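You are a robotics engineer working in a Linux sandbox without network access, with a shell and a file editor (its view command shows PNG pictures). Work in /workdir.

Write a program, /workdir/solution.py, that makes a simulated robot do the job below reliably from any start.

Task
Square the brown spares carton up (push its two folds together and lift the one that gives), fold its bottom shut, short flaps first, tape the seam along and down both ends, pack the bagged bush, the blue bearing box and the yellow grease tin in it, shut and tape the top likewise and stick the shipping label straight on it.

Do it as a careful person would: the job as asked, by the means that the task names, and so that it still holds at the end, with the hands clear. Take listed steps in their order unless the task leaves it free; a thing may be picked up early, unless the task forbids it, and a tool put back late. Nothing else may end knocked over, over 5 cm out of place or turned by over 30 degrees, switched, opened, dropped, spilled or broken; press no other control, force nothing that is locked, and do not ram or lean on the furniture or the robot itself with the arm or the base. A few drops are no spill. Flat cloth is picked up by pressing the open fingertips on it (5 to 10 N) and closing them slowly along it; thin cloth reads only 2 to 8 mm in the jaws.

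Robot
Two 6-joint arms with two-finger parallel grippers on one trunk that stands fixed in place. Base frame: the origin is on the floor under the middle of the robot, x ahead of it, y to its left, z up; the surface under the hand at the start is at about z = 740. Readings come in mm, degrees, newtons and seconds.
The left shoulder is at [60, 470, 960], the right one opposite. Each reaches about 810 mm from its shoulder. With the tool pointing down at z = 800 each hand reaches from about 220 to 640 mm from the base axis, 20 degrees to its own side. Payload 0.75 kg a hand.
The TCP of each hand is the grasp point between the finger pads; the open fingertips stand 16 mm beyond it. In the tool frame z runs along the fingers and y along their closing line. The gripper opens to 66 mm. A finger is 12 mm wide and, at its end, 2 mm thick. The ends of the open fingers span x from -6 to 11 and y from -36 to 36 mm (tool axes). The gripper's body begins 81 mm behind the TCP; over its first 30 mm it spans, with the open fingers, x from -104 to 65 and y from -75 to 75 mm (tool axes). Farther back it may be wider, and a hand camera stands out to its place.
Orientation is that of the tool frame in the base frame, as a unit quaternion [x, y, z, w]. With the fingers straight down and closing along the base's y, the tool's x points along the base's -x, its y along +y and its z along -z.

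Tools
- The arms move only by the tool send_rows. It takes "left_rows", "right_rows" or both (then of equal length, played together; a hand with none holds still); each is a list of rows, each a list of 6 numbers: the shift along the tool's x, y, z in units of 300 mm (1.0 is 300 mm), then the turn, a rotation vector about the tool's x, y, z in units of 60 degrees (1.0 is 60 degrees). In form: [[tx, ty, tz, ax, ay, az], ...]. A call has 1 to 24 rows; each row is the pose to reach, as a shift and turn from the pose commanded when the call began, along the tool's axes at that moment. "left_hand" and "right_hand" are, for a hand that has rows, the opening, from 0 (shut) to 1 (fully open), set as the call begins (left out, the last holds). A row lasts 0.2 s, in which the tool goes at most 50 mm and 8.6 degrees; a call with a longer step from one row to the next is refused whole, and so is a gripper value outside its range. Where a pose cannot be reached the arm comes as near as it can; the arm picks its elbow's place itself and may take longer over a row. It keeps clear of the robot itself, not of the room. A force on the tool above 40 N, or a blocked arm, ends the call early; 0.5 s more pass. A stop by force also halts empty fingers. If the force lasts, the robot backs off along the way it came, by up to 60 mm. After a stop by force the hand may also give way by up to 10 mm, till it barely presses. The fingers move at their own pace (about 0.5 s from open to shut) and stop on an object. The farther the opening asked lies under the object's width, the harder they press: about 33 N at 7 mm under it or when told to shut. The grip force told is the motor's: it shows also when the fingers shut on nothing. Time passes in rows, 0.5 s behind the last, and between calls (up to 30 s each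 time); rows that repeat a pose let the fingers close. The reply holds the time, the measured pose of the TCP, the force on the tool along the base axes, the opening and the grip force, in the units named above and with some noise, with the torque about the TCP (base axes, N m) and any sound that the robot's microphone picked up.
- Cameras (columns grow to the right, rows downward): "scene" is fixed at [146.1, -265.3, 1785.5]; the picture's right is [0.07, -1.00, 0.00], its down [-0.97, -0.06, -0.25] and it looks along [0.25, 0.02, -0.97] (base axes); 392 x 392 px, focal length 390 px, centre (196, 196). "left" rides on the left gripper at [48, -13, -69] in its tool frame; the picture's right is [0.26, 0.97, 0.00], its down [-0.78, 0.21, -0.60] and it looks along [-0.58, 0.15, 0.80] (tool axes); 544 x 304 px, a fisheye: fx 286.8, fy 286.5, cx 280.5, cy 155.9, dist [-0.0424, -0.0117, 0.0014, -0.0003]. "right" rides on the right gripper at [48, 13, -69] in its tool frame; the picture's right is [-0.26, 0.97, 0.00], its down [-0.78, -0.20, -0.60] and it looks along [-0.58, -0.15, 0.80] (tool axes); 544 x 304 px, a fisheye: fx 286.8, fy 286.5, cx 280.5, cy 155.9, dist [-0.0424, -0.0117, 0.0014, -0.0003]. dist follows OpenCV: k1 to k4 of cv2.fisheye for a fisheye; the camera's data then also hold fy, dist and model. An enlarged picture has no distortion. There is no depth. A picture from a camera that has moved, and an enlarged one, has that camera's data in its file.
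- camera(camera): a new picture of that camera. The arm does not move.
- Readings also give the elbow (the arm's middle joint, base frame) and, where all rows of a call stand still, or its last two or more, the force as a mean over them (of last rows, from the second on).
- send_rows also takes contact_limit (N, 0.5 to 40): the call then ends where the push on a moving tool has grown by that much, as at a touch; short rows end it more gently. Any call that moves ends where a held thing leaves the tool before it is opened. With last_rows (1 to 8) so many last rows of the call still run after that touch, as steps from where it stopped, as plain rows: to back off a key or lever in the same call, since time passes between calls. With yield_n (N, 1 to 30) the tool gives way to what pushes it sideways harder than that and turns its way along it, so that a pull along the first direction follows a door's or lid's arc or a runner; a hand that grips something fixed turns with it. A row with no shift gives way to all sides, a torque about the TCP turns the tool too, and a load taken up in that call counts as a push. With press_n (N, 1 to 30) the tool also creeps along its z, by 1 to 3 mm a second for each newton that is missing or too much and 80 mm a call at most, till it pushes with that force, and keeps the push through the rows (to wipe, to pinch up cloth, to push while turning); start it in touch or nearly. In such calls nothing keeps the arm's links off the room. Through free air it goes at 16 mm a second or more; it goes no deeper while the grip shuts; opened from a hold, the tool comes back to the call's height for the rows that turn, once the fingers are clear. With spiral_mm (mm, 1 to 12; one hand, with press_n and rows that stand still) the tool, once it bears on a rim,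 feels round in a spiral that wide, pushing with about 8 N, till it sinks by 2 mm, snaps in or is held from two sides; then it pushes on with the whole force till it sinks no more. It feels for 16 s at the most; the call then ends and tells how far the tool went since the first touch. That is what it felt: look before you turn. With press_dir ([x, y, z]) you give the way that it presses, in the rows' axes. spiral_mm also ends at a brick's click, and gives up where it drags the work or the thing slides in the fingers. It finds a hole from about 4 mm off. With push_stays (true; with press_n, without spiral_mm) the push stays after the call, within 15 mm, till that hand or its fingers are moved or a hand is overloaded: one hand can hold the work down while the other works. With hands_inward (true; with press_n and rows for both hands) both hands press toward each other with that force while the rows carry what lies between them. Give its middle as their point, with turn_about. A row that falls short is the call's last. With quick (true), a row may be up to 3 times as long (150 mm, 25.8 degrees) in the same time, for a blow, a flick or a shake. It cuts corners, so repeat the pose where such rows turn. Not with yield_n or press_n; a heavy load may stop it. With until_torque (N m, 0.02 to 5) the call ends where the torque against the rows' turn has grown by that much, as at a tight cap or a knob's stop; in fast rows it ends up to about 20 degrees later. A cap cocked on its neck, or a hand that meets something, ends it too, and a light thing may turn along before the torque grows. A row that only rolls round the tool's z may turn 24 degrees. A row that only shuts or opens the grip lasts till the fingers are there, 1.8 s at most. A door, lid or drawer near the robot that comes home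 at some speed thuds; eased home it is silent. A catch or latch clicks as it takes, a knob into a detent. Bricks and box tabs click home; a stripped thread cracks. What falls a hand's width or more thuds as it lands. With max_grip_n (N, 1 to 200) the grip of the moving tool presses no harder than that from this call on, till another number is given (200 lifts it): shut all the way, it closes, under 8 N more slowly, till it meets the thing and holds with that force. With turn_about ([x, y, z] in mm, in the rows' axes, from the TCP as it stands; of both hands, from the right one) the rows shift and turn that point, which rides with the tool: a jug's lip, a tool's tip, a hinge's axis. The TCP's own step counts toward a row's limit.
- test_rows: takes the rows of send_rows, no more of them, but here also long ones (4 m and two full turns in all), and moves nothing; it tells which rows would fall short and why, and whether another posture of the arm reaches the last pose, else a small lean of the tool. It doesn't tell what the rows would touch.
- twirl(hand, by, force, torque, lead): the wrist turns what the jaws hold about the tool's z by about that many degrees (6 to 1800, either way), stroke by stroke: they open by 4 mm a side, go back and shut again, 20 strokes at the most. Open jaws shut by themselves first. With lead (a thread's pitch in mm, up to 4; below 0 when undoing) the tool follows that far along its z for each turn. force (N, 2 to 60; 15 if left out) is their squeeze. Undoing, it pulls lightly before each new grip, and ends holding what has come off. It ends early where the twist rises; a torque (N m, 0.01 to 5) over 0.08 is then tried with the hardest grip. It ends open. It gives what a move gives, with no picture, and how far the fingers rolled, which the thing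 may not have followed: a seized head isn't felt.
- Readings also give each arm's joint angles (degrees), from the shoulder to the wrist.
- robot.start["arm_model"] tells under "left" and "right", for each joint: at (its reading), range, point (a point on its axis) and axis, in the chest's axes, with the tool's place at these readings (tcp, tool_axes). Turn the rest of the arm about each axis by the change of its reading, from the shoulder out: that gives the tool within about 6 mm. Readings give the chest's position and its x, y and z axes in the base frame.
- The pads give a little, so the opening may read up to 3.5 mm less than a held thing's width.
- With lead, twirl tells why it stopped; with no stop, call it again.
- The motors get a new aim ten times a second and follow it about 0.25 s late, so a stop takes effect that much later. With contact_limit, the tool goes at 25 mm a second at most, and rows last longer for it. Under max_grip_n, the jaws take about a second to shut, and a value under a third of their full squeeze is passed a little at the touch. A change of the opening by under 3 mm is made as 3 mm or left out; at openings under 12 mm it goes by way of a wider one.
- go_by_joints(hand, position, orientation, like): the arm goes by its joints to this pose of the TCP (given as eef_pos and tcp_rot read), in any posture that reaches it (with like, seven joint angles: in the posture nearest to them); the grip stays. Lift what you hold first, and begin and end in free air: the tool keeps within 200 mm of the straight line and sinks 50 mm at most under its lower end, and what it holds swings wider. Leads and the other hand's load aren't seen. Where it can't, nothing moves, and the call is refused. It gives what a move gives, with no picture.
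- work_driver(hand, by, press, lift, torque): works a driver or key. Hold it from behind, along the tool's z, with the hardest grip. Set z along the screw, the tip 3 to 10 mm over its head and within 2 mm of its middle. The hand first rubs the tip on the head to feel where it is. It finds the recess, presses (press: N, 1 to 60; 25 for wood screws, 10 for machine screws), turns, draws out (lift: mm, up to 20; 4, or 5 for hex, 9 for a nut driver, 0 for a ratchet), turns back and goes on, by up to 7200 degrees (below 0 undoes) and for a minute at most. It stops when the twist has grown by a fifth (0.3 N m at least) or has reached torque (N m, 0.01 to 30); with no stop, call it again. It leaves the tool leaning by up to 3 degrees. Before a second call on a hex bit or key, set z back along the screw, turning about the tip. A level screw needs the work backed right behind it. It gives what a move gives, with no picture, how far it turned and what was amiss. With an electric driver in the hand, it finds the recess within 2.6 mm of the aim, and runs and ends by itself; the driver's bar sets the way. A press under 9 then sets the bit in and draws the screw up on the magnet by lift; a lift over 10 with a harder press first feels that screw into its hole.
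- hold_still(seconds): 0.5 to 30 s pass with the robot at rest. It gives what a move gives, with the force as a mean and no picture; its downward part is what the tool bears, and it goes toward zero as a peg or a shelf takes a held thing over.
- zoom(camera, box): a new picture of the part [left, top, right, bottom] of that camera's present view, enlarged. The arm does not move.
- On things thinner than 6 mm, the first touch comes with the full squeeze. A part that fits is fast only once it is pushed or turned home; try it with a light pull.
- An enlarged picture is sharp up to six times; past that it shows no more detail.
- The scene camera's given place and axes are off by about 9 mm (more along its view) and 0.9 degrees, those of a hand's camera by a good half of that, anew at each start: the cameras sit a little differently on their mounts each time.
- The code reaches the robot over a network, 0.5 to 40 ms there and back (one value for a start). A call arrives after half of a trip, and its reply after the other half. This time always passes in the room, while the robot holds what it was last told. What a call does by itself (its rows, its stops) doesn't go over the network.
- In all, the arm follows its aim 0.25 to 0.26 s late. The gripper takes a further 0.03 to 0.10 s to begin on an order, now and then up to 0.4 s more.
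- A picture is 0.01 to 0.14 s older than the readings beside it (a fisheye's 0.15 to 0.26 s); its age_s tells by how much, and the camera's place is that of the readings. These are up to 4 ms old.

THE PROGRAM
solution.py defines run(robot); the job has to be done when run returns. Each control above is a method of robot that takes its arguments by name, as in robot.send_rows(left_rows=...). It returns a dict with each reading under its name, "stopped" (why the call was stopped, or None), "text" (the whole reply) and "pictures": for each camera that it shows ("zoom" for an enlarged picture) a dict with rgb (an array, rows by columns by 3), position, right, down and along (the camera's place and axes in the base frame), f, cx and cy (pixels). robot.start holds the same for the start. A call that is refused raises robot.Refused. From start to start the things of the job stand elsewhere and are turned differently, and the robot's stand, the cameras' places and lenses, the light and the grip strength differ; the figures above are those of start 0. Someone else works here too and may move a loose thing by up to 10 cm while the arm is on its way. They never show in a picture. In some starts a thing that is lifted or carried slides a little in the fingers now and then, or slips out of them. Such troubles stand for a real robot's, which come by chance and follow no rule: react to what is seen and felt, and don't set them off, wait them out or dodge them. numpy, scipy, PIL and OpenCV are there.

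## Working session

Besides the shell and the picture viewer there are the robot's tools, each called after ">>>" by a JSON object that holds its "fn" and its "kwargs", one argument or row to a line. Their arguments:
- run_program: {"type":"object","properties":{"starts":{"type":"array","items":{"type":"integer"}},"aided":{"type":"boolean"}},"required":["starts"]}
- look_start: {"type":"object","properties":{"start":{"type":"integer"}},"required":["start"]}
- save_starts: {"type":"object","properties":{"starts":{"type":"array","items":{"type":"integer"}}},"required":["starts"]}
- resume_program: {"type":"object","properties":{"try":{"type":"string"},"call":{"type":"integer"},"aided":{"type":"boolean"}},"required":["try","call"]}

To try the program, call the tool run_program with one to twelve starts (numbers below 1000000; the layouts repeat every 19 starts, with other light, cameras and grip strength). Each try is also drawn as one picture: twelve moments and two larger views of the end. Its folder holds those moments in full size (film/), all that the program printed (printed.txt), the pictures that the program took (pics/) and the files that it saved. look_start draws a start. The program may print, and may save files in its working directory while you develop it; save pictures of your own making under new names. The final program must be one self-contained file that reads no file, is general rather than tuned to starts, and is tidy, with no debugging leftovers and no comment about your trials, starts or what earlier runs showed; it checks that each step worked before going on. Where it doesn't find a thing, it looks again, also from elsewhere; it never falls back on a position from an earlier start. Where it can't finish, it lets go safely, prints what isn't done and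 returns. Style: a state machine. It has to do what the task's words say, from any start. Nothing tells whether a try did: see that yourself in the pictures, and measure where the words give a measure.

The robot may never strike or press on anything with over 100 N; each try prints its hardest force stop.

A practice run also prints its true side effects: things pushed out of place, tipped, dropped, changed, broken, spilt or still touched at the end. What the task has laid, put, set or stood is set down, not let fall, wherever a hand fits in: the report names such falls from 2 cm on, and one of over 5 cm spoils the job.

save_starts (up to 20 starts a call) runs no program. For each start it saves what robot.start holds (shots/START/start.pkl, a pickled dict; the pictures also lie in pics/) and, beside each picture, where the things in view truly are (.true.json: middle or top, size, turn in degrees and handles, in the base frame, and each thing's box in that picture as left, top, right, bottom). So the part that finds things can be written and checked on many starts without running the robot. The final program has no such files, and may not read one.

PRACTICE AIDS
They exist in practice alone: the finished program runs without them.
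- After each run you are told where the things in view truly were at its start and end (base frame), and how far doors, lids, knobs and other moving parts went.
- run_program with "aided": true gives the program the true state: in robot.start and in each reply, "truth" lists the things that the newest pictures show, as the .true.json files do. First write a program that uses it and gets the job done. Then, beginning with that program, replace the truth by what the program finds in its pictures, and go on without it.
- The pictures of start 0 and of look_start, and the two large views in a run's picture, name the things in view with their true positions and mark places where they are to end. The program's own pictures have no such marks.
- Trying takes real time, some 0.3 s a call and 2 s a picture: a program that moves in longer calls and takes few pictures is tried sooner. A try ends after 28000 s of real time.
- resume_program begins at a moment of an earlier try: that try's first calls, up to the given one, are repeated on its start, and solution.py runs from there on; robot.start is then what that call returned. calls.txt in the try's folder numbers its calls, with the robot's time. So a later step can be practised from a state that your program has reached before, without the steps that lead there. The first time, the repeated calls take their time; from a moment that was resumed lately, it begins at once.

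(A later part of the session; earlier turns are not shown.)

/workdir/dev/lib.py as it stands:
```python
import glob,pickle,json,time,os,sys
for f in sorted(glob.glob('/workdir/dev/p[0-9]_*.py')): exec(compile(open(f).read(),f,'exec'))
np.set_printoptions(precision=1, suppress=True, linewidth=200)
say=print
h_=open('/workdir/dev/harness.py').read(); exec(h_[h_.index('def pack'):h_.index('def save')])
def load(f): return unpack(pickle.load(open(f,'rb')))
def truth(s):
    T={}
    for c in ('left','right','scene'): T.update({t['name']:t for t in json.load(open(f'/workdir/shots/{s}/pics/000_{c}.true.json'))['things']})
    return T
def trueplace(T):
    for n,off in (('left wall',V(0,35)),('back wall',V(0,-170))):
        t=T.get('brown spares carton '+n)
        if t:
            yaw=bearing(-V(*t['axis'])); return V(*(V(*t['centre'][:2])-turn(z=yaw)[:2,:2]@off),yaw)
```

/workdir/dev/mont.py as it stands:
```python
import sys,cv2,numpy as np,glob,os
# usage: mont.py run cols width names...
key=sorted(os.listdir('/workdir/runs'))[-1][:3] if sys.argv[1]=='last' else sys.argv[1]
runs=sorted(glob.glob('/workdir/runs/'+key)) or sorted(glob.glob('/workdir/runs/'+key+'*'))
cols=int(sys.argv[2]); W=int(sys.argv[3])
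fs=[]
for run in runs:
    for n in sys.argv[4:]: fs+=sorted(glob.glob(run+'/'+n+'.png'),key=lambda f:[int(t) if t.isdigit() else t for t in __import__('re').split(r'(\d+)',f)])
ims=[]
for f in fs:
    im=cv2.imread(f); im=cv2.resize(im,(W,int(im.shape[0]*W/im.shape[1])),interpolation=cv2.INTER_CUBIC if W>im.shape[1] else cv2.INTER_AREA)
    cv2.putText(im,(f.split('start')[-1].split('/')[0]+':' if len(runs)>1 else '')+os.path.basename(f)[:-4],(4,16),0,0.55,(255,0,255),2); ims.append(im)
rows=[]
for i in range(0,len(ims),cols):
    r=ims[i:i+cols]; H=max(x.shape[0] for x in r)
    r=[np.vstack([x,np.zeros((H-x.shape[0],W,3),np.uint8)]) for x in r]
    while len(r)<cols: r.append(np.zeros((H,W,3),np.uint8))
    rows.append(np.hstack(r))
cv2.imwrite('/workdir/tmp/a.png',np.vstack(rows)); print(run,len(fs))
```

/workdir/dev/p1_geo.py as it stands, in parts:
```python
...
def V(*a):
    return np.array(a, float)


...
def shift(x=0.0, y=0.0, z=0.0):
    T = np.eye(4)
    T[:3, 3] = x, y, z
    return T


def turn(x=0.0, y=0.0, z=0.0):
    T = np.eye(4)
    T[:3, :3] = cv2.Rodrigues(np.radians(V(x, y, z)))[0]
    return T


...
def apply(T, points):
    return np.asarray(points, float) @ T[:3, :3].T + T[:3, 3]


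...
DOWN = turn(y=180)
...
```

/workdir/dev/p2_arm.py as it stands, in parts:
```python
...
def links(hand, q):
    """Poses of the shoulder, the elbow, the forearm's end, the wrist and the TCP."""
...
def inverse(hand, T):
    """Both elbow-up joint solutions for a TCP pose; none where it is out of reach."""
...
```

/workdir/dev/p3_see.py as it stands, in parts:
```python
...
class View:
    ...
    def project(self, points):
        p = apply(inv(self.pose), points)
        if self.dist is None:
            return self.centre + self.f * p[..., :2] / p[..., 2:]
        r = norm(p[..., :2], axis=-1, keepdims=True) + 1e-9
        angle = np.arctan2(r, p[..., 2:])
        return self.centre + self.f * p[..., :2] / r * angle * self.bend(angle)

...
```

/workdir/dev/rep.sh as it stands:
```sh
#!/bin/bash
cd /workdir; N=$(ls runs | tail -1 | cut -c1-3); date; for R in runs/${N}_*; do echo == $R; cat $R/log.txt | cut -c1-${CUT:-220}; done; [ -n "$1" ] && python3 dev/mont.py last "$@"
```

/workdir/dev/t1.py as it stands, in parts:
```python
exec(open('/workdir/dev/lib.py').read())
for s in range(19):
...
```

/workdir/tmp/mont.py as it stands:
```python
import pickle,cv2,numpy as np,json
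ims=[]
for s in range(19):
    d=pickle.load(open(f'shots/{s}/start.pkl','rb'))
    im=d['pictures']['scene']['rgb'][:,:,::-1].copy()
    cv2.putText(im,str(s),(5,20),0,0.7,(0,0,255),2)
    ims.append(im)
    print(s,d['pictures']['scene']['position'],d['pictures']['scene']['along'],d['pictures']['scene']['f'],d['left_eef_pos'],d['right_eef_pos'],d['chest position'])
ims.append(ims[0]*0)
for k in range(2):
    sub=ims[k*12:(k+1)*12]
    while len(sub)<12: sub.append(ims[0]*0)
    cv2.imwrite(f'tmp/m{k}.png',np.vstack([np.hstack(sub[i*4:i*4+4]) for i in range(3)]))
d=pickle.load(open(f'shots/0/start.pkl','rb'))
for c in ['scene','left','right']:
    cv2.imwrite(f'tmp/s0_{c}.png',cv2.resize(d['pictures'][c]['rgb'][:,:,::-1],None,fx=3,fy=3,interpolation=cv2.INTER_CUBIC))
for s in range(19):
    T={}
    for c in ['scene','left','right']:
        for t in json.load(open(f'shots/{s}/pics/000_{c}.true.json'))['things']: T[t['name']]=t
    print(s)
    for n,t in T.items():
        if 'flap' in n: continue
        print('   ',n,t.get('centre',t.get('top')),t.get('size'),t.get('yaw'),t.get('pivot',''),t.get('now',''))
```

>>> {"fn": "run_program", "kwargs": {
  "starts": [15,7,13],
  "aided": true
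}}

```text
start 15: the program ran to its end; ended at 36 s after 30 calls; force stops 1, the hardest at 42 N; side effects: none; picture: runs/012_start15/film.png
truly, at the start (base frame, mm): brown spares carton middle [320.0, -45.0, 742.0], turned -90.0 degrees; bagged bush middle [311.0, 337.0, 760.0], turned 94.0 degrees; brown spares carton inside top [275.0, -45.0, 828.0], turned -90.0 degrees; blue bearing box middle [373.0, 262.0, 751.0], turned -104.0 degrees; yellow grease tin middle [337.0, 143.0, 755.0], turned -172.0 degrees; shipping label middle [450.0, 180.0, 815.0], turned -90.0 degrees; label feeder middle [476.0, 180.0, 777.0], turned -90.0 degrees; brown spares carton left wall middle [320.0, -10.0, 749.0], turned to 2.0 degrees (shut 90.0, open 0.0); brown spares carton left bottom flap middle [230.0, -10.0, 749.0], turned to 0.0 degrees (shut 90.0, open 0.0); brown spares carton front bottom flap middle [226.0, -45.0, 742.0], turned to 0.0 degrees (shut 90.0, open 0.0); brown spares carton left top flap middle [410.0, -10.0, 749.0], turned to 0.0 degrees (shut 90.0, open 0.0); brown spares carton front top flap middle [414.0, -45.0, 742.0], turned to 0.0 degrees (shut 90.0, open 0.0); brown spares carton back wall middle [320.0, -215.0, 752.0], turned to 178.0 degrees (shut 90.0, open 0.0); brown spares carton back bottom flap middle [226.0, -215.0, 752.0], turned to 0.0 degrees (shut 90.0, open 0.0); brown spares carton back top flap middle [414.0, -215.0, 752.0], turned to 0.0 degrees (shut 90.0, open 0.0)
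truly, at the end (base frame, mm): brown spares carton middle [320.0, -44.0, 742.0], turned -90.0 degrees; bagged bush middle [311.0, 337.0, 760.0], turned 94.0 degrees; brown spares carton inside top [275.0, -44.0, 828.0], turned -90.0 degrees; blue bearing box middle [373.0, 262.0, 751.0], turned -104.0 degrees; yellow grease tin middle [337.0, 143.0, 755.0], turned -172.0 degrees; shipping label middle [450.0, 180.0, 815.0], turned -90.0 degrees; brown spares carton right wall middle [320.0, -249.0, 745.0], turned to 2.0 degrees (shut 90.0, open 0.0); brown spares carton back wall middle [320.0, -214.0, 752.0], turned to 178.0 degrees (shut 90.0, open 0.0); brown spares carton right top flap middle [410.0, -249.0, 745.0], turned to -0.0 degrees (shut 90.0, open 0.0); brown spares carton back top flap middle [414.0, -214.0, 752.0], turned to 0.0 degrees (shut 90.0, open 0.0); brown spares carton back bottom flap middle [226.0, -214.0, 752.0], turned to 0.0 degrees (shut 90.0, open 0.0); red tape gun middle [349.0, -466.0, 769.0], turned 10.0 degrees; label feeder middle [476.0, 180.0, 777.0], turned -90.0 degrees; brown spares carton front top flap middle [414.0, -44.0, 742.0], turned to 0.0 degrees (shut 90.0, open 0.0); brown spares carton front bottom flap middle [226.0, -44.0, 742.0], turned to 0.0 degrees (shut 90.0, open 0.0); brown spares carton left wall middle [320.0, -9.0, 749.0], turned to 2.0 degrees (shut 90.0, open 0.0)
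truly, parts that move: brown spares carton left wall turns from 90 (shut) to 0 (open) degrees: 2 at the start, 2 to 2 on the way, 2 at the end; brown spares carton left bottom flap turns from 90 (shut) to 0 (open) degrees: 0 at the start, 0 to 0 on the way, 0 at the end; brown spares carton front bottom flap turns from 90 (shut) to 0 (open) degrees: 0 at the start, 0 to 0 on the way, 0 at the end; brown spares carton left top flap turns from 90 (shut) to 0 (open) degrees: 0 at the start, 0 to 0 on the way, 0 at the end; brown spares carton front top flap turns from 90 (shut) to 0 (open) degrees: 0 at the start, 0 to 0 on the way, 0 at the end; brown spares carton back wall turns from 90 (shut) to 0 (open) degrees: 178 at the start, 178 to 178 on the way, 178 at the end; brown spares carton back bottom flap turns from 90 (shut) to 0 (open) degrees: 0 at the start, 0 to 0 on the way, 0 at the end; brown spares carton back top flap turns from 90 (shut) to 0 (open) degrees: 0 at the start, 0 to 0 on the way, 0 at the end

start 7: the program ran to its end; ended at 15 s after 15 calls; force stops 0; side effects: none; picture: runs/012_start7/film.png
truly, at the start (base frame, mm): brown spares carton middle [420.0, -145.0, 742.0], turned -90.0 degrees; bagged bush middle [479.0, 24.0, 760.0], turned 2.0 degrees; brown spares carton inside top [375.0, -145.0, 828.0], turned -90.0 degrees; blue bearing box middle [333.0, 129.0, 751.0], turned 61.0 degrees; yellow grease tin middle [444.0, 146.0, 755.0], turned 51.0 degrees; shipping label middle [550.0, 80.0, 815.0], turned -90.0 degrees; brown spares carton back bottom flap middle [326.0, -315.0, 752.0], turned to 0.0 degrees (shut 90.0, open 0.0); brown spares carton front bottom flap middle [326.0, -145.0, 742.0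], turned to 0.0 degrees (shut 90.0, open 0.0); brown spares carton back wall middle [420.0, -315.0, 752.0], turned to 178.0 degrees (shut 90.0, open 0.0); brown spares carton left bottom flap middle [330.0, -110.0, 749.0], turned to 0.0 degrees (shut 90.0, open 0.0); brown spares carton left wall middle [420.0, -110.0, 749.0], turned to 2.0 degrees (shut 90.0, open 0.0); brown spares carton back top flap middle [514.0, -315.0, 752.0], turned to 0.0 degrees (shut 90.0, open 0.0); brown spares carton front top flap middle [514.0, -145.0, 742.0], turned to 0.0 degrees (shut 90.0, open 0.0); brown spares carton left top flap middle [510.0, -110.0, 749.0], turned to 0.0 degrees (shut 90.0, open 0.0); label feeder middle [576.0, 80.0, 777.0], turned -90.0 degrees; red tape gun middle [449.0, -566.0, 769.0], turned 10.0 degrees
truly, at the end (base frame, mm): brown spares carton middle [420.0, -145.0, 742.0], turned -90.0 degrees; bagged bush middle [479.0, 24.0, 760.0], turned 2.0 degrees; brown spares carton inside top [375.0, -145.0, 828.0], turned -90.0 degrees; blue bearing box middle [333.0, 129.0, 751.0], turned 61.0 degrees; yellow grease tin middle [444.0, 146.0, 755.0], turned 51.0 degrees; shipping label middle [550.0, 80.0, 815.0], turned -90.0 degrees; brown spares carton back bottom flap middle [326.0, -315.0, 752.0], turned to 0.0 degrees (shut 90.0, open 0.0); brown spares carton back wall middle [420.0, -315.0, 752.0], turned to 178.0 degrees (shut 90.0, open 0.0); red tape gun middle [449.0, -566.0, 769.0], turned 10.0 degrees; brown spares carton back top flap middle [514.0, -315.0, 752.0], turned to 0.0 degrees (shut 90.0, open 0.0); green tote tag middle [320.0, 655.0, 783.0], turned -90.0 degrees; brown spares carton front bottom flap middle [326.0, -145.0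, 742.0], turned to 0.0 degrees (shut 90.0, open 0.0); cross divider middle [485.0, 618.0, 768.0], turned 0.0 degrees; brown spares carton left bottom flap middle [330.0, -110.0, 749.0], turned to 0.0 degrees (shut 90.0, open 0.0); brown spares carton left wall middle [420.0, -110.0, 749.0], turned to 2.0 degrees (shut 90.0, open 0.0); cross divider middle [485.0, 666.0, 768.0], turned 0.0 degrees
truly, parts that move: brown spares carton back bottom flap turns from 90 (shut) to 0 (open) degrees: 0 at the start, 0 to 0 on the way, 0 at the end; brown spares carton front bottom flap turns from 90 (shut) to 0 (open) degrees: 0 at the start, 0 to 0 on the way, 0 at the end; brown spares carton back wall turns from 90 (shut) to 0 (open) degrees: 178 at the start, 178 to 178 on the way, 178 at the end; brown spares carton left bottom flap turns from 90 (shut) to 0 (open) degrees: 0 at the start, 0 to 0 on the way, 0 at the end; brown spares carton left wall turns from 90 (shut) to 0 (open) degrees: 2 at the start, 2 to 2 on the way, 2 at the end; brown spares carton back top flap turns from 90 (shut) to 0 (open) degrees: 0 at the start, 0 to 0 on the way, 0 at the end; brown spares carton front top flap turns from 90 (shut) to 0 (open) degrees: 0 at the start, 0 to 0 on the way, 0 at the end; brown spares carton left top flap turns from 90 (shut) to 0 (open) degrees: 0 at the start, 0 to 0 on the way, 0 at the end

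start 13: the program ran to its end; ended at 39 s after 32 calls; force stops 0; side effects: none; picture: runs/012_start13/film.png
truly, at the start (base frame, mm): brown spares carton middle [370.0, -145.0, 742.0], turned -90.0 degrees; bagged bush middle [369.0, 117.0, 760.0], turned 138.0 degrees; brown spares carton inside top [325.0, -145.0, 828.0], turned -90.0 degrees; blue bearing box middle [284.0, 238.0, 751.0], turned -159.0 degrees; yellow grease tin middle [261.0, 49.0, 755.0], turned -103.0 degrees; shipping label middle [500.0, 80.0, 815.0], turned -90.0 degrees; label feeder middle [526.0, 80.0, 777.0], turned -90.0 degrees; brown spares carton left bottom flap middle [280.0, -110.0, 749.0], turned to 0.0 degrees (shut 90.0, open 0.0); brown spares carton left wall middle [370.0, -110.0, 749.0], turned to 2.0 degrees (shut 90.0, open 0.0); brown spares carton front bottom flap middle [276.0, -145.0, 742.0], turned to 0.0 degrees (shut 90.0, open 0.0); brown spares carton left top flap middle [460.0, -110.0, 749.0], turned to 0.0 degrees (shut 90.0, open 0.0); brown spares carton back bottom flap middle [276.0, -315.0, 752.0], turned to 0.0 degrees (shut 90.0, open 0.0); brown spares carton back wall middle [370.0, -315.0, 752.0], turned to 178.0 degrees (shut 90.0, open 0.0); brown spares carton front top flap middle [464.0, -145.0, 742.0], turned to 0.0 degrees (shut 90.0, open 0.0); brown spares carton back top flap middle [464.0, -315.0, 752.0], turned to 0.0 degrees (shut 90.0, open 0.0)
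truly, at the end (base frame, mm): brown spares carton middle [366.0, -138.0, 742.0], turned -90.0 degrees; bagged bush middle [369.0, 117.0, 760.0], turned 138.0 degrees; brown spares carton inside top [322.0, -138.0, 828.0], turned -90.0 degrees; blue bearing box middle [284.0, 238.0, 751.0], turned -159.0 degrees; yellow grease tin middle [261.0, 49.0, 755.0], turned -103.0 degrees; shipping label middle [500.0, 80.0, 815.0], turned -90.0 degrees; brown spares carton back wall middle [367.0, -303.0, 785.0], turned to 166.6 degrees (shut 90.0, open 0.0); brown spares carton right wall middle [367.0, -341.0, 762.0], turned to 13.4 degrees (shut 90.0, open 0.0); brown spares carton back bottom flap middle [273.0, -304.0, 785.0], turned to 0.0 degrees (shut 90.0, open 0.0); brown spares carton right top flap middle [457.0, -341.0, 761.0], turned to -0.0 degrees (shut 90.0, open 0.0); brown spares carton back top flap middle [461.0, -303.0, 785.0], turned to 0.0 degrees (shut 90.0, open 0.0); red tape gun middle [399.0, -566.0, 769.0], turned 10.0 degrees; brown spares carton left wall middle [366.0, -100.0, 765.0], turned to 13.4 degrees (shut 90.0, open 0.0); label feeder middle [526.0, 80.0, 777.0], turned -90.0 degrees; brown spares carton front bottom flap middle [272.0, -138.0, 742.0], turned to 0.6 degrees (shut 90.0, open 0.0); brown spares carton front top flap middle [460.0, -138.0, 742.0], turned to 0.0 degrees (shut 90.0, open 0.0)
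truly, parts that move: brown spares carton left bottom flap turns from 90 (shut) to 0 (open) degrees: 0 at the start, 0 to 0 on the way, 0 at the end; brown spares carton left wall turns from 90 (shut) to 0 (open) degrees: 2 at the start, 2 to 70.9 on the way, 13.4 at the end; brown spares carton front bottom flap turns from 90 (shut) to 0 (open) degrees: 0 at the start, 0 to 0.6 on the way, 0.6 at the end; brown spares carton left top flap turns from 90 (shut) to 0 (open) degrees: 0 at the start, 0 to 0 on the way, 0 at the end; brown spares carton back bottom flap turns from 90 (shut) to 0 (open) degrees: 0 at the start, 0 to 0 on the way, 0 at the end; brown spares carton back wall turns from 90 (shut) to 0 (open) degrees: 178 at the start, 109.1 to 178 on the way, 166.6 at the end; brown spares carton front top flap turns from 90 (shut) to 0 (open) degrees: 0 at the start, 0 to 0 on the way, 0 at the end; brown spares carton back top flap turns from 90 (shut) to 0 (open) degrees: 0 at the start, 0 to 0 on the way, 0 at the end
```

```bash
cd /workdir; dev/rep.sh; python3 dev/mont.py 012_start13 4 390 'a*' rel 'b*'
```

```text
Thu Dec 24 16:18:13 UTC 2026
== runs/012_start13
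   contact [  0.4 126.1   3.9] [  -1.7 -288.1    0.9] [-1.  2.  8.] [-2. -6.  4.]
   lifted [ -0.2 125.6   3.3] [  -0.1 -281.8   64.8] [-0.  6.  5.] [-0. -4. -2.]
   12 [  1.  125.2   4.3] [   0.6 -281.6   64.8] [ 0. 11. 11.] [  1. -10.   0.]
   15 [  0.8 124.3   4.5] [   1.2 -281.    65.3] [ 0. 12.  8.] [  1. -10.  -0.]
   18 [ -3.7 121.4   3.7] [   0.6 -276.9   65.4] [ 0. 12. -1.] [  0. -11.   2.]
   25 [ -3.3 122.3   3.9] [   0.4 -274.8   69. ] [-0.  3. 10.] [-1. -6. -1.] ((26.0, [369.0, -97.0, 784.0]), (154.0, [371.0, -295.0, 820.0]))
   45 [ -3.2 122.4   3.8] [  -0.1 -241.4  117.2] [0. 1. 6.] [ 0. -5. -0.] ((46.2, [369.0, -80.0, 808.0]), (133.8, [370.0, -261.0, 868.0]))
   68 [ -3.3 122.3   3.9] [   0.5 -182.2  156.5] [-0.  1.  8.] [-2. -4.  0.] ((70.9, [368.0, -50.0, 827.0]), (109.1, [370.0, -201.0, 907.0]))
   released [ -0.5 129.6  12.7] [  -1.2 -251.5  152.1] [ 1. -3. -1.] [ 3.  1. -0.] ((13.4, [366.0, -100.0, 765.0]), (166.6, [367.0, -303.0, 785.0]))
CHECKPOINT rel call 20 t 24.4
   80 [  1.2 166.3 232. ] [  -0.1 -143.8  140.3] [-0. -0. -1.] [-0. -0. -1.] ((13.4, [366.0, -100.0, 765.0]), (166.6, [367.0, -303.0, 785.0]))
   rel [  1.2 166.3 232.9] [  -2.2 -208.6  109.6] [-0. -1. -1.] [-0.  1.  2.] ((13.4, [366.0, -100.0, 765.0]), (166.6, [367.0, -303.0, 785.0]))
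   95 [  1.5 166.  233.6] [   0.6 -107.2  144.6] [ 2. -1. -2.] [-2. -1.  0.] ((13.4, [366.0, -100.0, 765.0]), (166.6, [367.0, -303.0, 785.0]))
   rel [  1.5 166.  234.5] [  -3.1 -207.6  109.7] [-0. -2. -0.] [-0.  1.  2.] ((13.4, [366.0, -100.0, 765.0]), (166.6, [367.0, -303.0, 785.0]))
   110 [  1.5 166.  234.5] [  0.  -71.2 133.9] [ 1. -1. -0.] [-2. -1.  0.] ((13.4, [366.0, -100.0, 765.0]), (166.6, [367.0, -303.0, 785.0]))
   rel [  1.5 166.  235.5] [  -3.  -209.   106.9] [ 2. -1. -0.] [-2. -1.  0.] ((13.4, [366.0, -100.0, 765.0]), (166.6, [367.0, -303.0, 785.0]))
CHECKPOINT sq call 32 t 39.0
== runs/012_start15
  STOP #6 stopped in row 7 (right hand): the force on the tool passed its limit at 42 N (the readings are from after the stop); the commanded pose is now the measured one
   contact [  0.2 126.7   4.5] [   0.7 -296.2    5.1] [1. 0. 0.] [1. 5. 4.]
   lifted [ -4.6 119.9   6.3] [   0.8 -290.6   71.5] [-1.  2. -0.] [ 0.  0. -2.]
   12 [ -6.6 113.5   8.9] [  -0.6 -287.3   72. ] [-1.  2. -2.] [-0. -1. -1.]
   25 [ -1.5 117.3   8.7] [  -0.2 -279.2   75.9] [-0. -0.  0.] [-0.  0. -2.] ((2.0, [320.0, -9.0, 749.0]), (178.0, [320.0, -214.0, 752.0]))
   45 [ -0.7 118.6   8.3] [   2.  -248.9  123.9] [ 1. -2. -0.] [-0. -0. -2.] ((2.0, [320.0, -9.0, 749.0]), (178.0, [320.0, -214.0, 752.0]))
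   68 [ -1.1 118.6   8.3] [   2.3 -192.8  160.7] [ 1. -1.  0.] [-2. -1. -0.] ((2.0, [320.0, -9.0, 749.0]), (178.0, [320.0, -214.0, 752.0]))
   released [  3.1 129.4  22.2] [   2.5 -261.6  135.6] [ 3. -2. -2.] [ 2.  1. -1.] ((2.0, [320.0, -9.0, 749.0]), (178.0, [320.0, -214.0, 752.0]))
CHECKPOINT rel call 18 t 22.1
   80 [  2.3 167.5 239.6] [   5.1 -156.6  146. ] [ 0. -2. -1.] [-2. -1. -1.] ((2.0, [320.0, -9.0, 749.0]), (178.0, [320.0, -214.0, 752.0]))
   rel [  2.3 167.5 239.6] [   2.9 -222.2  111.8] [ 1. -1. -1.] [0. 1. 0.] ((2.0, [320.0, -9.0, 749.0]), (178.0, [320.0, -214.0, 752.0]))
   95 [  2.3 167.4 240.9] [   6.8 -120.4  143.4] [ 1.  0. -1.] [-1. -2.  0.] ((2.0, [320.0, -9.0, 749.0]), (178.0, [320.0, -214.0, 752.0]))
   rel [  2.3 167.4 240.9] [   1.8 -222.5  109.9] [ 2. -0. -1.] [1. 0. 0.] ((2.0, [320.0, -9.0, 749.0]), (178.0, [320.0, -214.0, 752.0]))
   110 [  2.7 167.1 242.3] [  8.4 -86.5 137.8] [ 0. -1. -1.] [-2. -2.  1.] ((2.0, [320.0, -9.0, 749.0]), (178.0, [320.0, -214.0, 752.0]))
   rel [  2.7 167.1 242.3] [   1.7 -222.7  113.6] [ 0. -0. -1.] [ 2.  0. -2.] ((2.0, [320.0, -9.0, 749.0]), (178.0, [320.0, -214.0, 752.0]))
CHECKPOINT sq call 30 t 35.9
== runs/012_start7
{'name': 'red tape gun', 'centre': [449.0, -566.0, 769.0], 'size': [307.0, 125.0, 58.0], 'yaw': 10.0, 'tilt': 0, 'foot_top_z': [740.0, 798.0], 'handles': [[360.0, -599.0, 769.0]]}
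/workdir/runs/012_start13 7
```

```bash
cd /workdir; cat > dev/t2.py <<'E'
exec(open('/workdir/dev/lib.py').read())
def ortho(v,z,x0,x1,y0,y1,k=3,T=np.eye(4)):
    xs=np.arange(x0,x1,1/k); ys=np.arange(y1,y0,-1/k)
    P=np.stack([*np.meshgrid(xs,ys),np.full((len(ys),len(xs)),z)],-1)
    u=v.project(apply(T,P)).astype(np.float32)-0.5
    im=cv2.remap(v.rgb[:,:,::-1],u[...,0],u[...,1],cv2.INTER_CUBIC).copy()
    for x in range(int(np.ceil(x0/20))*20,x1,20):
        cv2.line(im,(int((x-x0)*k),0),(int((x-x0)*k),8),(255,255,255)); cv2.putText(im,str(x),(int((x-x0)*k)-10,20),0,0.33,(255,255,255))
        for y in range(int(np.ceil(y0/20))*20,y1,20):
            cv2.circle(im,(int((x-x0)*k),int((y1-y)*k)),1,(255,255,255),-1)
    for y in range(int(np.ceil(y0/20))*20,y1,20): cv2.putText(im,str(y),(0,int((y1-y)*k)+4),0,0.33,(255,255,255))
    return im
if __name__=='__main__':
  G=shift(450.5,-567,0)@turn(z=10)
  ims=[ortho(load(f'runs/012_start7/{n}.pkl'),z,-170,170,-80,80,2.3,G) for n,z in (('gs',794),('g0',794),('g1',794),('g2',784),('g0',784),('g3',794))]
  cv2.imwrite('tmp/a.png',np.vstack([np.hstack(ims[i:i+2]) for i in (0,2,4)]))
E
python3 dev/t2.py; sed -n '/^def ortho/,/return im/p' dev/t2.py >> dev/lib.py
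```

```text
(no output)
```

View /workdir/tmp/a.png

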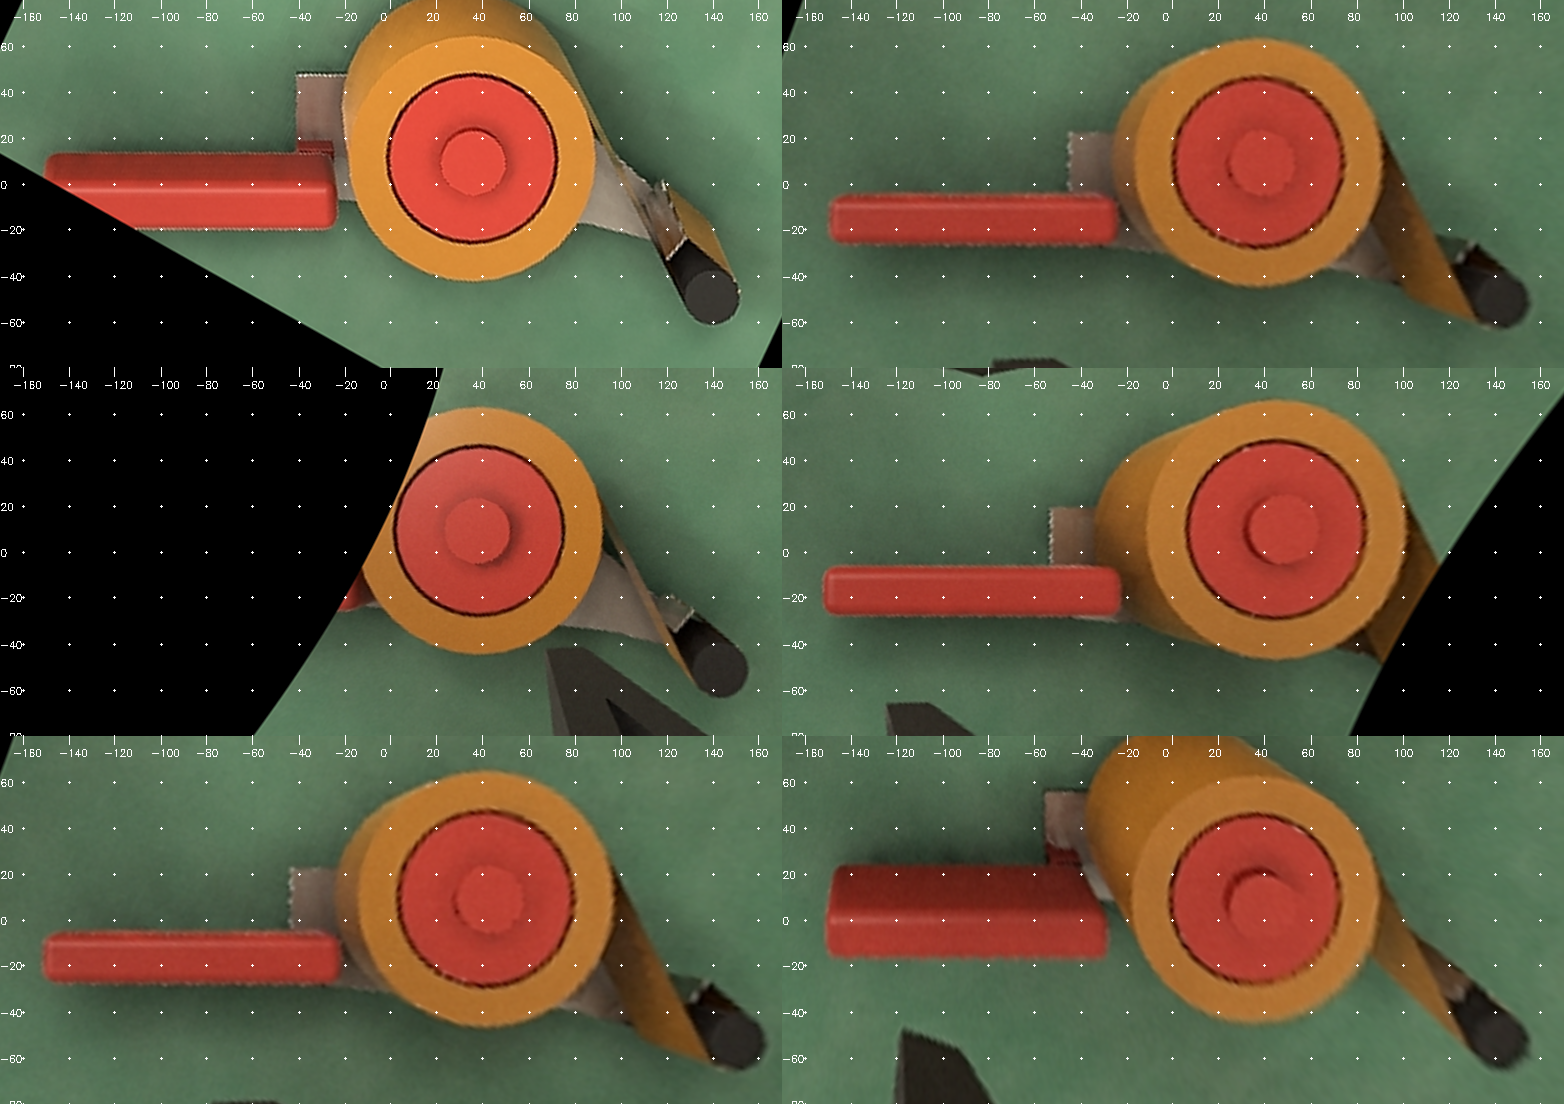

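```bash
cd /workdir; cat > dev/t3.py <<'E'
exec(open('/workdir/dev/lib.py').read())
ROLLER=V(104,-60,0)
def grasp(tilt,flip=0): return shift(-85,-27,0)@turn(y=-tilt)@turn(z=flip)@DOWN
def gunat(p,lean):   # roller centre at p, nose down, blade side -y; lean>0: handle toward +y
    T=np.eye(4); T[:3,:3]=np.column_stack([-Z,-Y,-X]); return shift(*p)@turn(x=-lean)@T@shift(*-ROLLER)
for tilt,flip in ((25,0),(0,0),(25,180)):
  print('tilt',tilt,flip)
  for gx,gy,yaw in ((348,-599,13),(445,-677,24),(489,-577,-6),(349,-466,10),(460,-621,30)):
    T=shift(gx,gy,769)@turn(z=yaw)@shift(38,10)@grasp(tilt,flip); S=inverse('right',T); print('  pick',S[0].round(),links('right',S[0])[2][:3,3].round())
  for Xc,Yc in ((320,-250),(370,-150)):
   for top in (926,845):
    for dy,dz,lean in ((-135,-50,0),(0,12,0),(0,12,-20),(135,-60,20),(135,-60,45)):
      T=gunat((Xc,Yc+dy,top+dz),lean)@grasp(tilt,flip); S=inverse('right',T)
      print('  ',Xc,Yc,top,dy,lean,*([S[0].round(),S[1].round()[3:],links('right',S[0])[2][:3,3].round()] if S else ['NO']))
  if tilt==25 and flip==0: pass
E
python3 dev/t3.py | head -52
```

```text
tilt 25 0
  pick [ -47.   16.  145.   74.   22. -130.] [ 224. -645.  950.]
  pick [ -45.   31.  112.   42.   36. -104.] [ 332. -746.  950.]
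  pick [-20.  23. 128.  54.   7. -66.] [ 357. -580.  950.]
  pick [ -12.   10.  159.  144.   16. -165.] [ 223. -506.  950.]
  pick [ -38.   29.  115.   44.   34. -105.] [ 355. -701.  950.]
   320 -250 926 -135 0 [  33.  -53.  150.  -57.   36. -113.] [123. -36.  67.] [ 139. -418. 1149.]
   320 -250 926 0 0 [ 67. -29. 127. -66.  66. -93.] [114. -66.  87.] [ 139. -283. 1211.]
   320 -250 926 0 -20 [ 50. -46. 141. -61.  44. -86.] [119. -44.  94.] [ 139. -375. 1184.]
   320 -250 926 135 20 [ 79.  16.  93. -68.  81. -95.] [112. -81.  85.] [ 139.  -53. 1134.]
   320 -250 926 135 45 [  81.   40.   63.  -71.   95. -122.] [109. -95.  58.] [ 139.   55. 1083.]
   320 -250 845 -135 0 [ 33. -44. 164. -91.  30. -73.] [ 89. -30. 107.] [ 139. -418. 1068.]
   320 -250 845 0 0 [ 67. -24. 139. -74.  60. -74.] [106. -60. 106.] [ 139. -283. 1130.]
   320 -250 845 0 -20 [ 50. -40. 155. -83.  38. -58.] [ 97. -38. 122.] [ 139. -375. 1103.]
   320 -250 845 135 20 [ 79.  23.  99. -71.  76. -82.] [109. -76.  98.] [ 139.  -53. 1053.]
   320 -250 845 135 45 [  81.   46.   68.  -70.   91. -112.] [110. -91.  68.] [ 139.   55. 1002.]
   370 -150 926 -135 0 [ 50. -27. 137. -75.  46. -85.] [105. -46.  95.] [ 189. -318. 1149.]
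   370 -150 926 0 0 [ 66.  -8. 108. -67.  64. -90.] [113. -64.  90.] [ 189. -183. 1211.]
   370 -150 926 0 -20 [ 57. -22. 127. -72.  45. -70.] [108. -45. 110.] [ 189. -275. 1184.]
   370 -150 926 135 20 [  76.   39.   56.  -67.   84. -110.] [113. -84.  70.] [ 189.   47. 1134.]
   370 -150 926 135 45 NO
   370 -150 845 -135 0 [ 50. -16. 147. -95.  44. -56.] [ 85. -44. 124.] [ 189. -318. 1068.]
   370 -150 845 0 0 [ 66.  -3. 119. -75.  59. -73.] [105. -59. 107.] [ 189. -183. 1130.]
   370 -150 845 0 -20 [ 57. -15. 137. -90.  43. -44.] [ 90. -43. 136.] [ 189. -275. 1103.]
   370 -150 845 135 20 [ 76.  42.  65. -69.  79. -98.] [111. -79.  82.] [ 189.   47. 1053.]
   370 -150 845 135 45 NO
tilt 0 0
  pick [-32.  17. 134.   0.  29. -45.] [ 306. -626.  969.]
  pick [-35.  33. 102.   0.  45. -59.] [ 409. -712.  969.]
  pick [-17.  29. 109.   0.  42. -11.] [ 440. -589.  969.]
  pick [ -5.  12. 143.   0.  25. -15.] [ 306. -491.  969.]
  pick [-27.  31. 105.   0.  44. -57.] [ 428. -659.  969.]
   320 -250 926 -135 0 [  41.  -49.  166. -118.   48.  -52.] [ 62. -48. 128.] [ 120. -418. 1065.]
   320 -250 926 0 0 [ 72. -25. 141. -98.  74. -63.] [ 82. -74. 117.] [ 120. -283. 1127.]
   320 -250 926 0 -20 [  64.  -37.  153. -102.   67.  -41.] [ 78. -67. 139.] [ 120. -346. 1104.]
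   320 -250 926 135 20 [ 81.  18. 107. -95.  83. -75.] [ 85. -83. 105.] [ 120.  -81. 1055.]
   320 -250 926 135 45 [  83.   33.   88.  -94.   84. -103.] [ 86. -84.  77.] [ 120.   -5. 1023.]
   320 -250 845 -135 0 [  41.  -16.  175. -137.   75.  -14.] [ 43. -75. 166.] [ 120. -418.  984.]
   320 -250 845 0 0 [  72.  -13.  150. -103.   78.  -41.] [ 77. -78. 139.] [ 120. -283. 1046.]
   320 -250 845 0 -20 [  64.  -19.  162. -111.   75.  -14.] [ 69. -75. 166.] [ 120. -346. 1023.]
   320 -250 845 135 20 [ 81.  28. 110. -97.  84. -62.] [ 83. -84. 118.] [120. -81. 974.]
   320 -250 845 135 45 [ 83.  42.  90. -95.  85. -93.] [ 85. -85.  87.] [120.  -5. 942.]
   370 -150 926 -135 0 [  54.  -18.  150. -116.   64.  -42.] [ 64. -64. 138.] [ 170. -318. 1065.]
   370 -150 926 0 0 [  69.   -4.  121. -100.   71.  -61.] [ 80. -71. 119.] [ 170. -183. 1127.]
   370 -150 926 0 -20 [  64.  -12.  134. -105.   68.  -35.] [ 75. -68. 145.] [ 170. -246. 1104.]
   370 -150 926 135 20 [ 77.  36.  77. -95.  78. -87.] [ 85. -78.  93.] [ 170.   19. 1055.]
   370 -150 926 135 45 [  79.   56.   45.  -92.   79. -124.] [ 88. -79.  56.] [ 170.   95. 1023.]
   370 -150 845 -135 0 [  54.    1.  155. -124.   76.  -20.] [ 56. -76. 160.] [ 170. -318.  984.]
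   370 -150 845 0 0 [  69.    6.  128. -105.   75.  -45.] [ 75. -75. 135.] [ 170. -183. 1046.]
   370 -150 845 0 -20 [  64.    1.  141. -111.   74.  -15.] [ 69. -74. 165.] [ 170. -246. 1023.]
   370 -150 845 135 20 [ 77.  43.  80. -97.  79. -76.] [ 83. -79. 104.] [170.  19. 974.]
   370 -150 845 135 45 [  79.   63.   47.  -94.   80. -115.] [ 86. -80.  65.] [170.  95. 942.]
```

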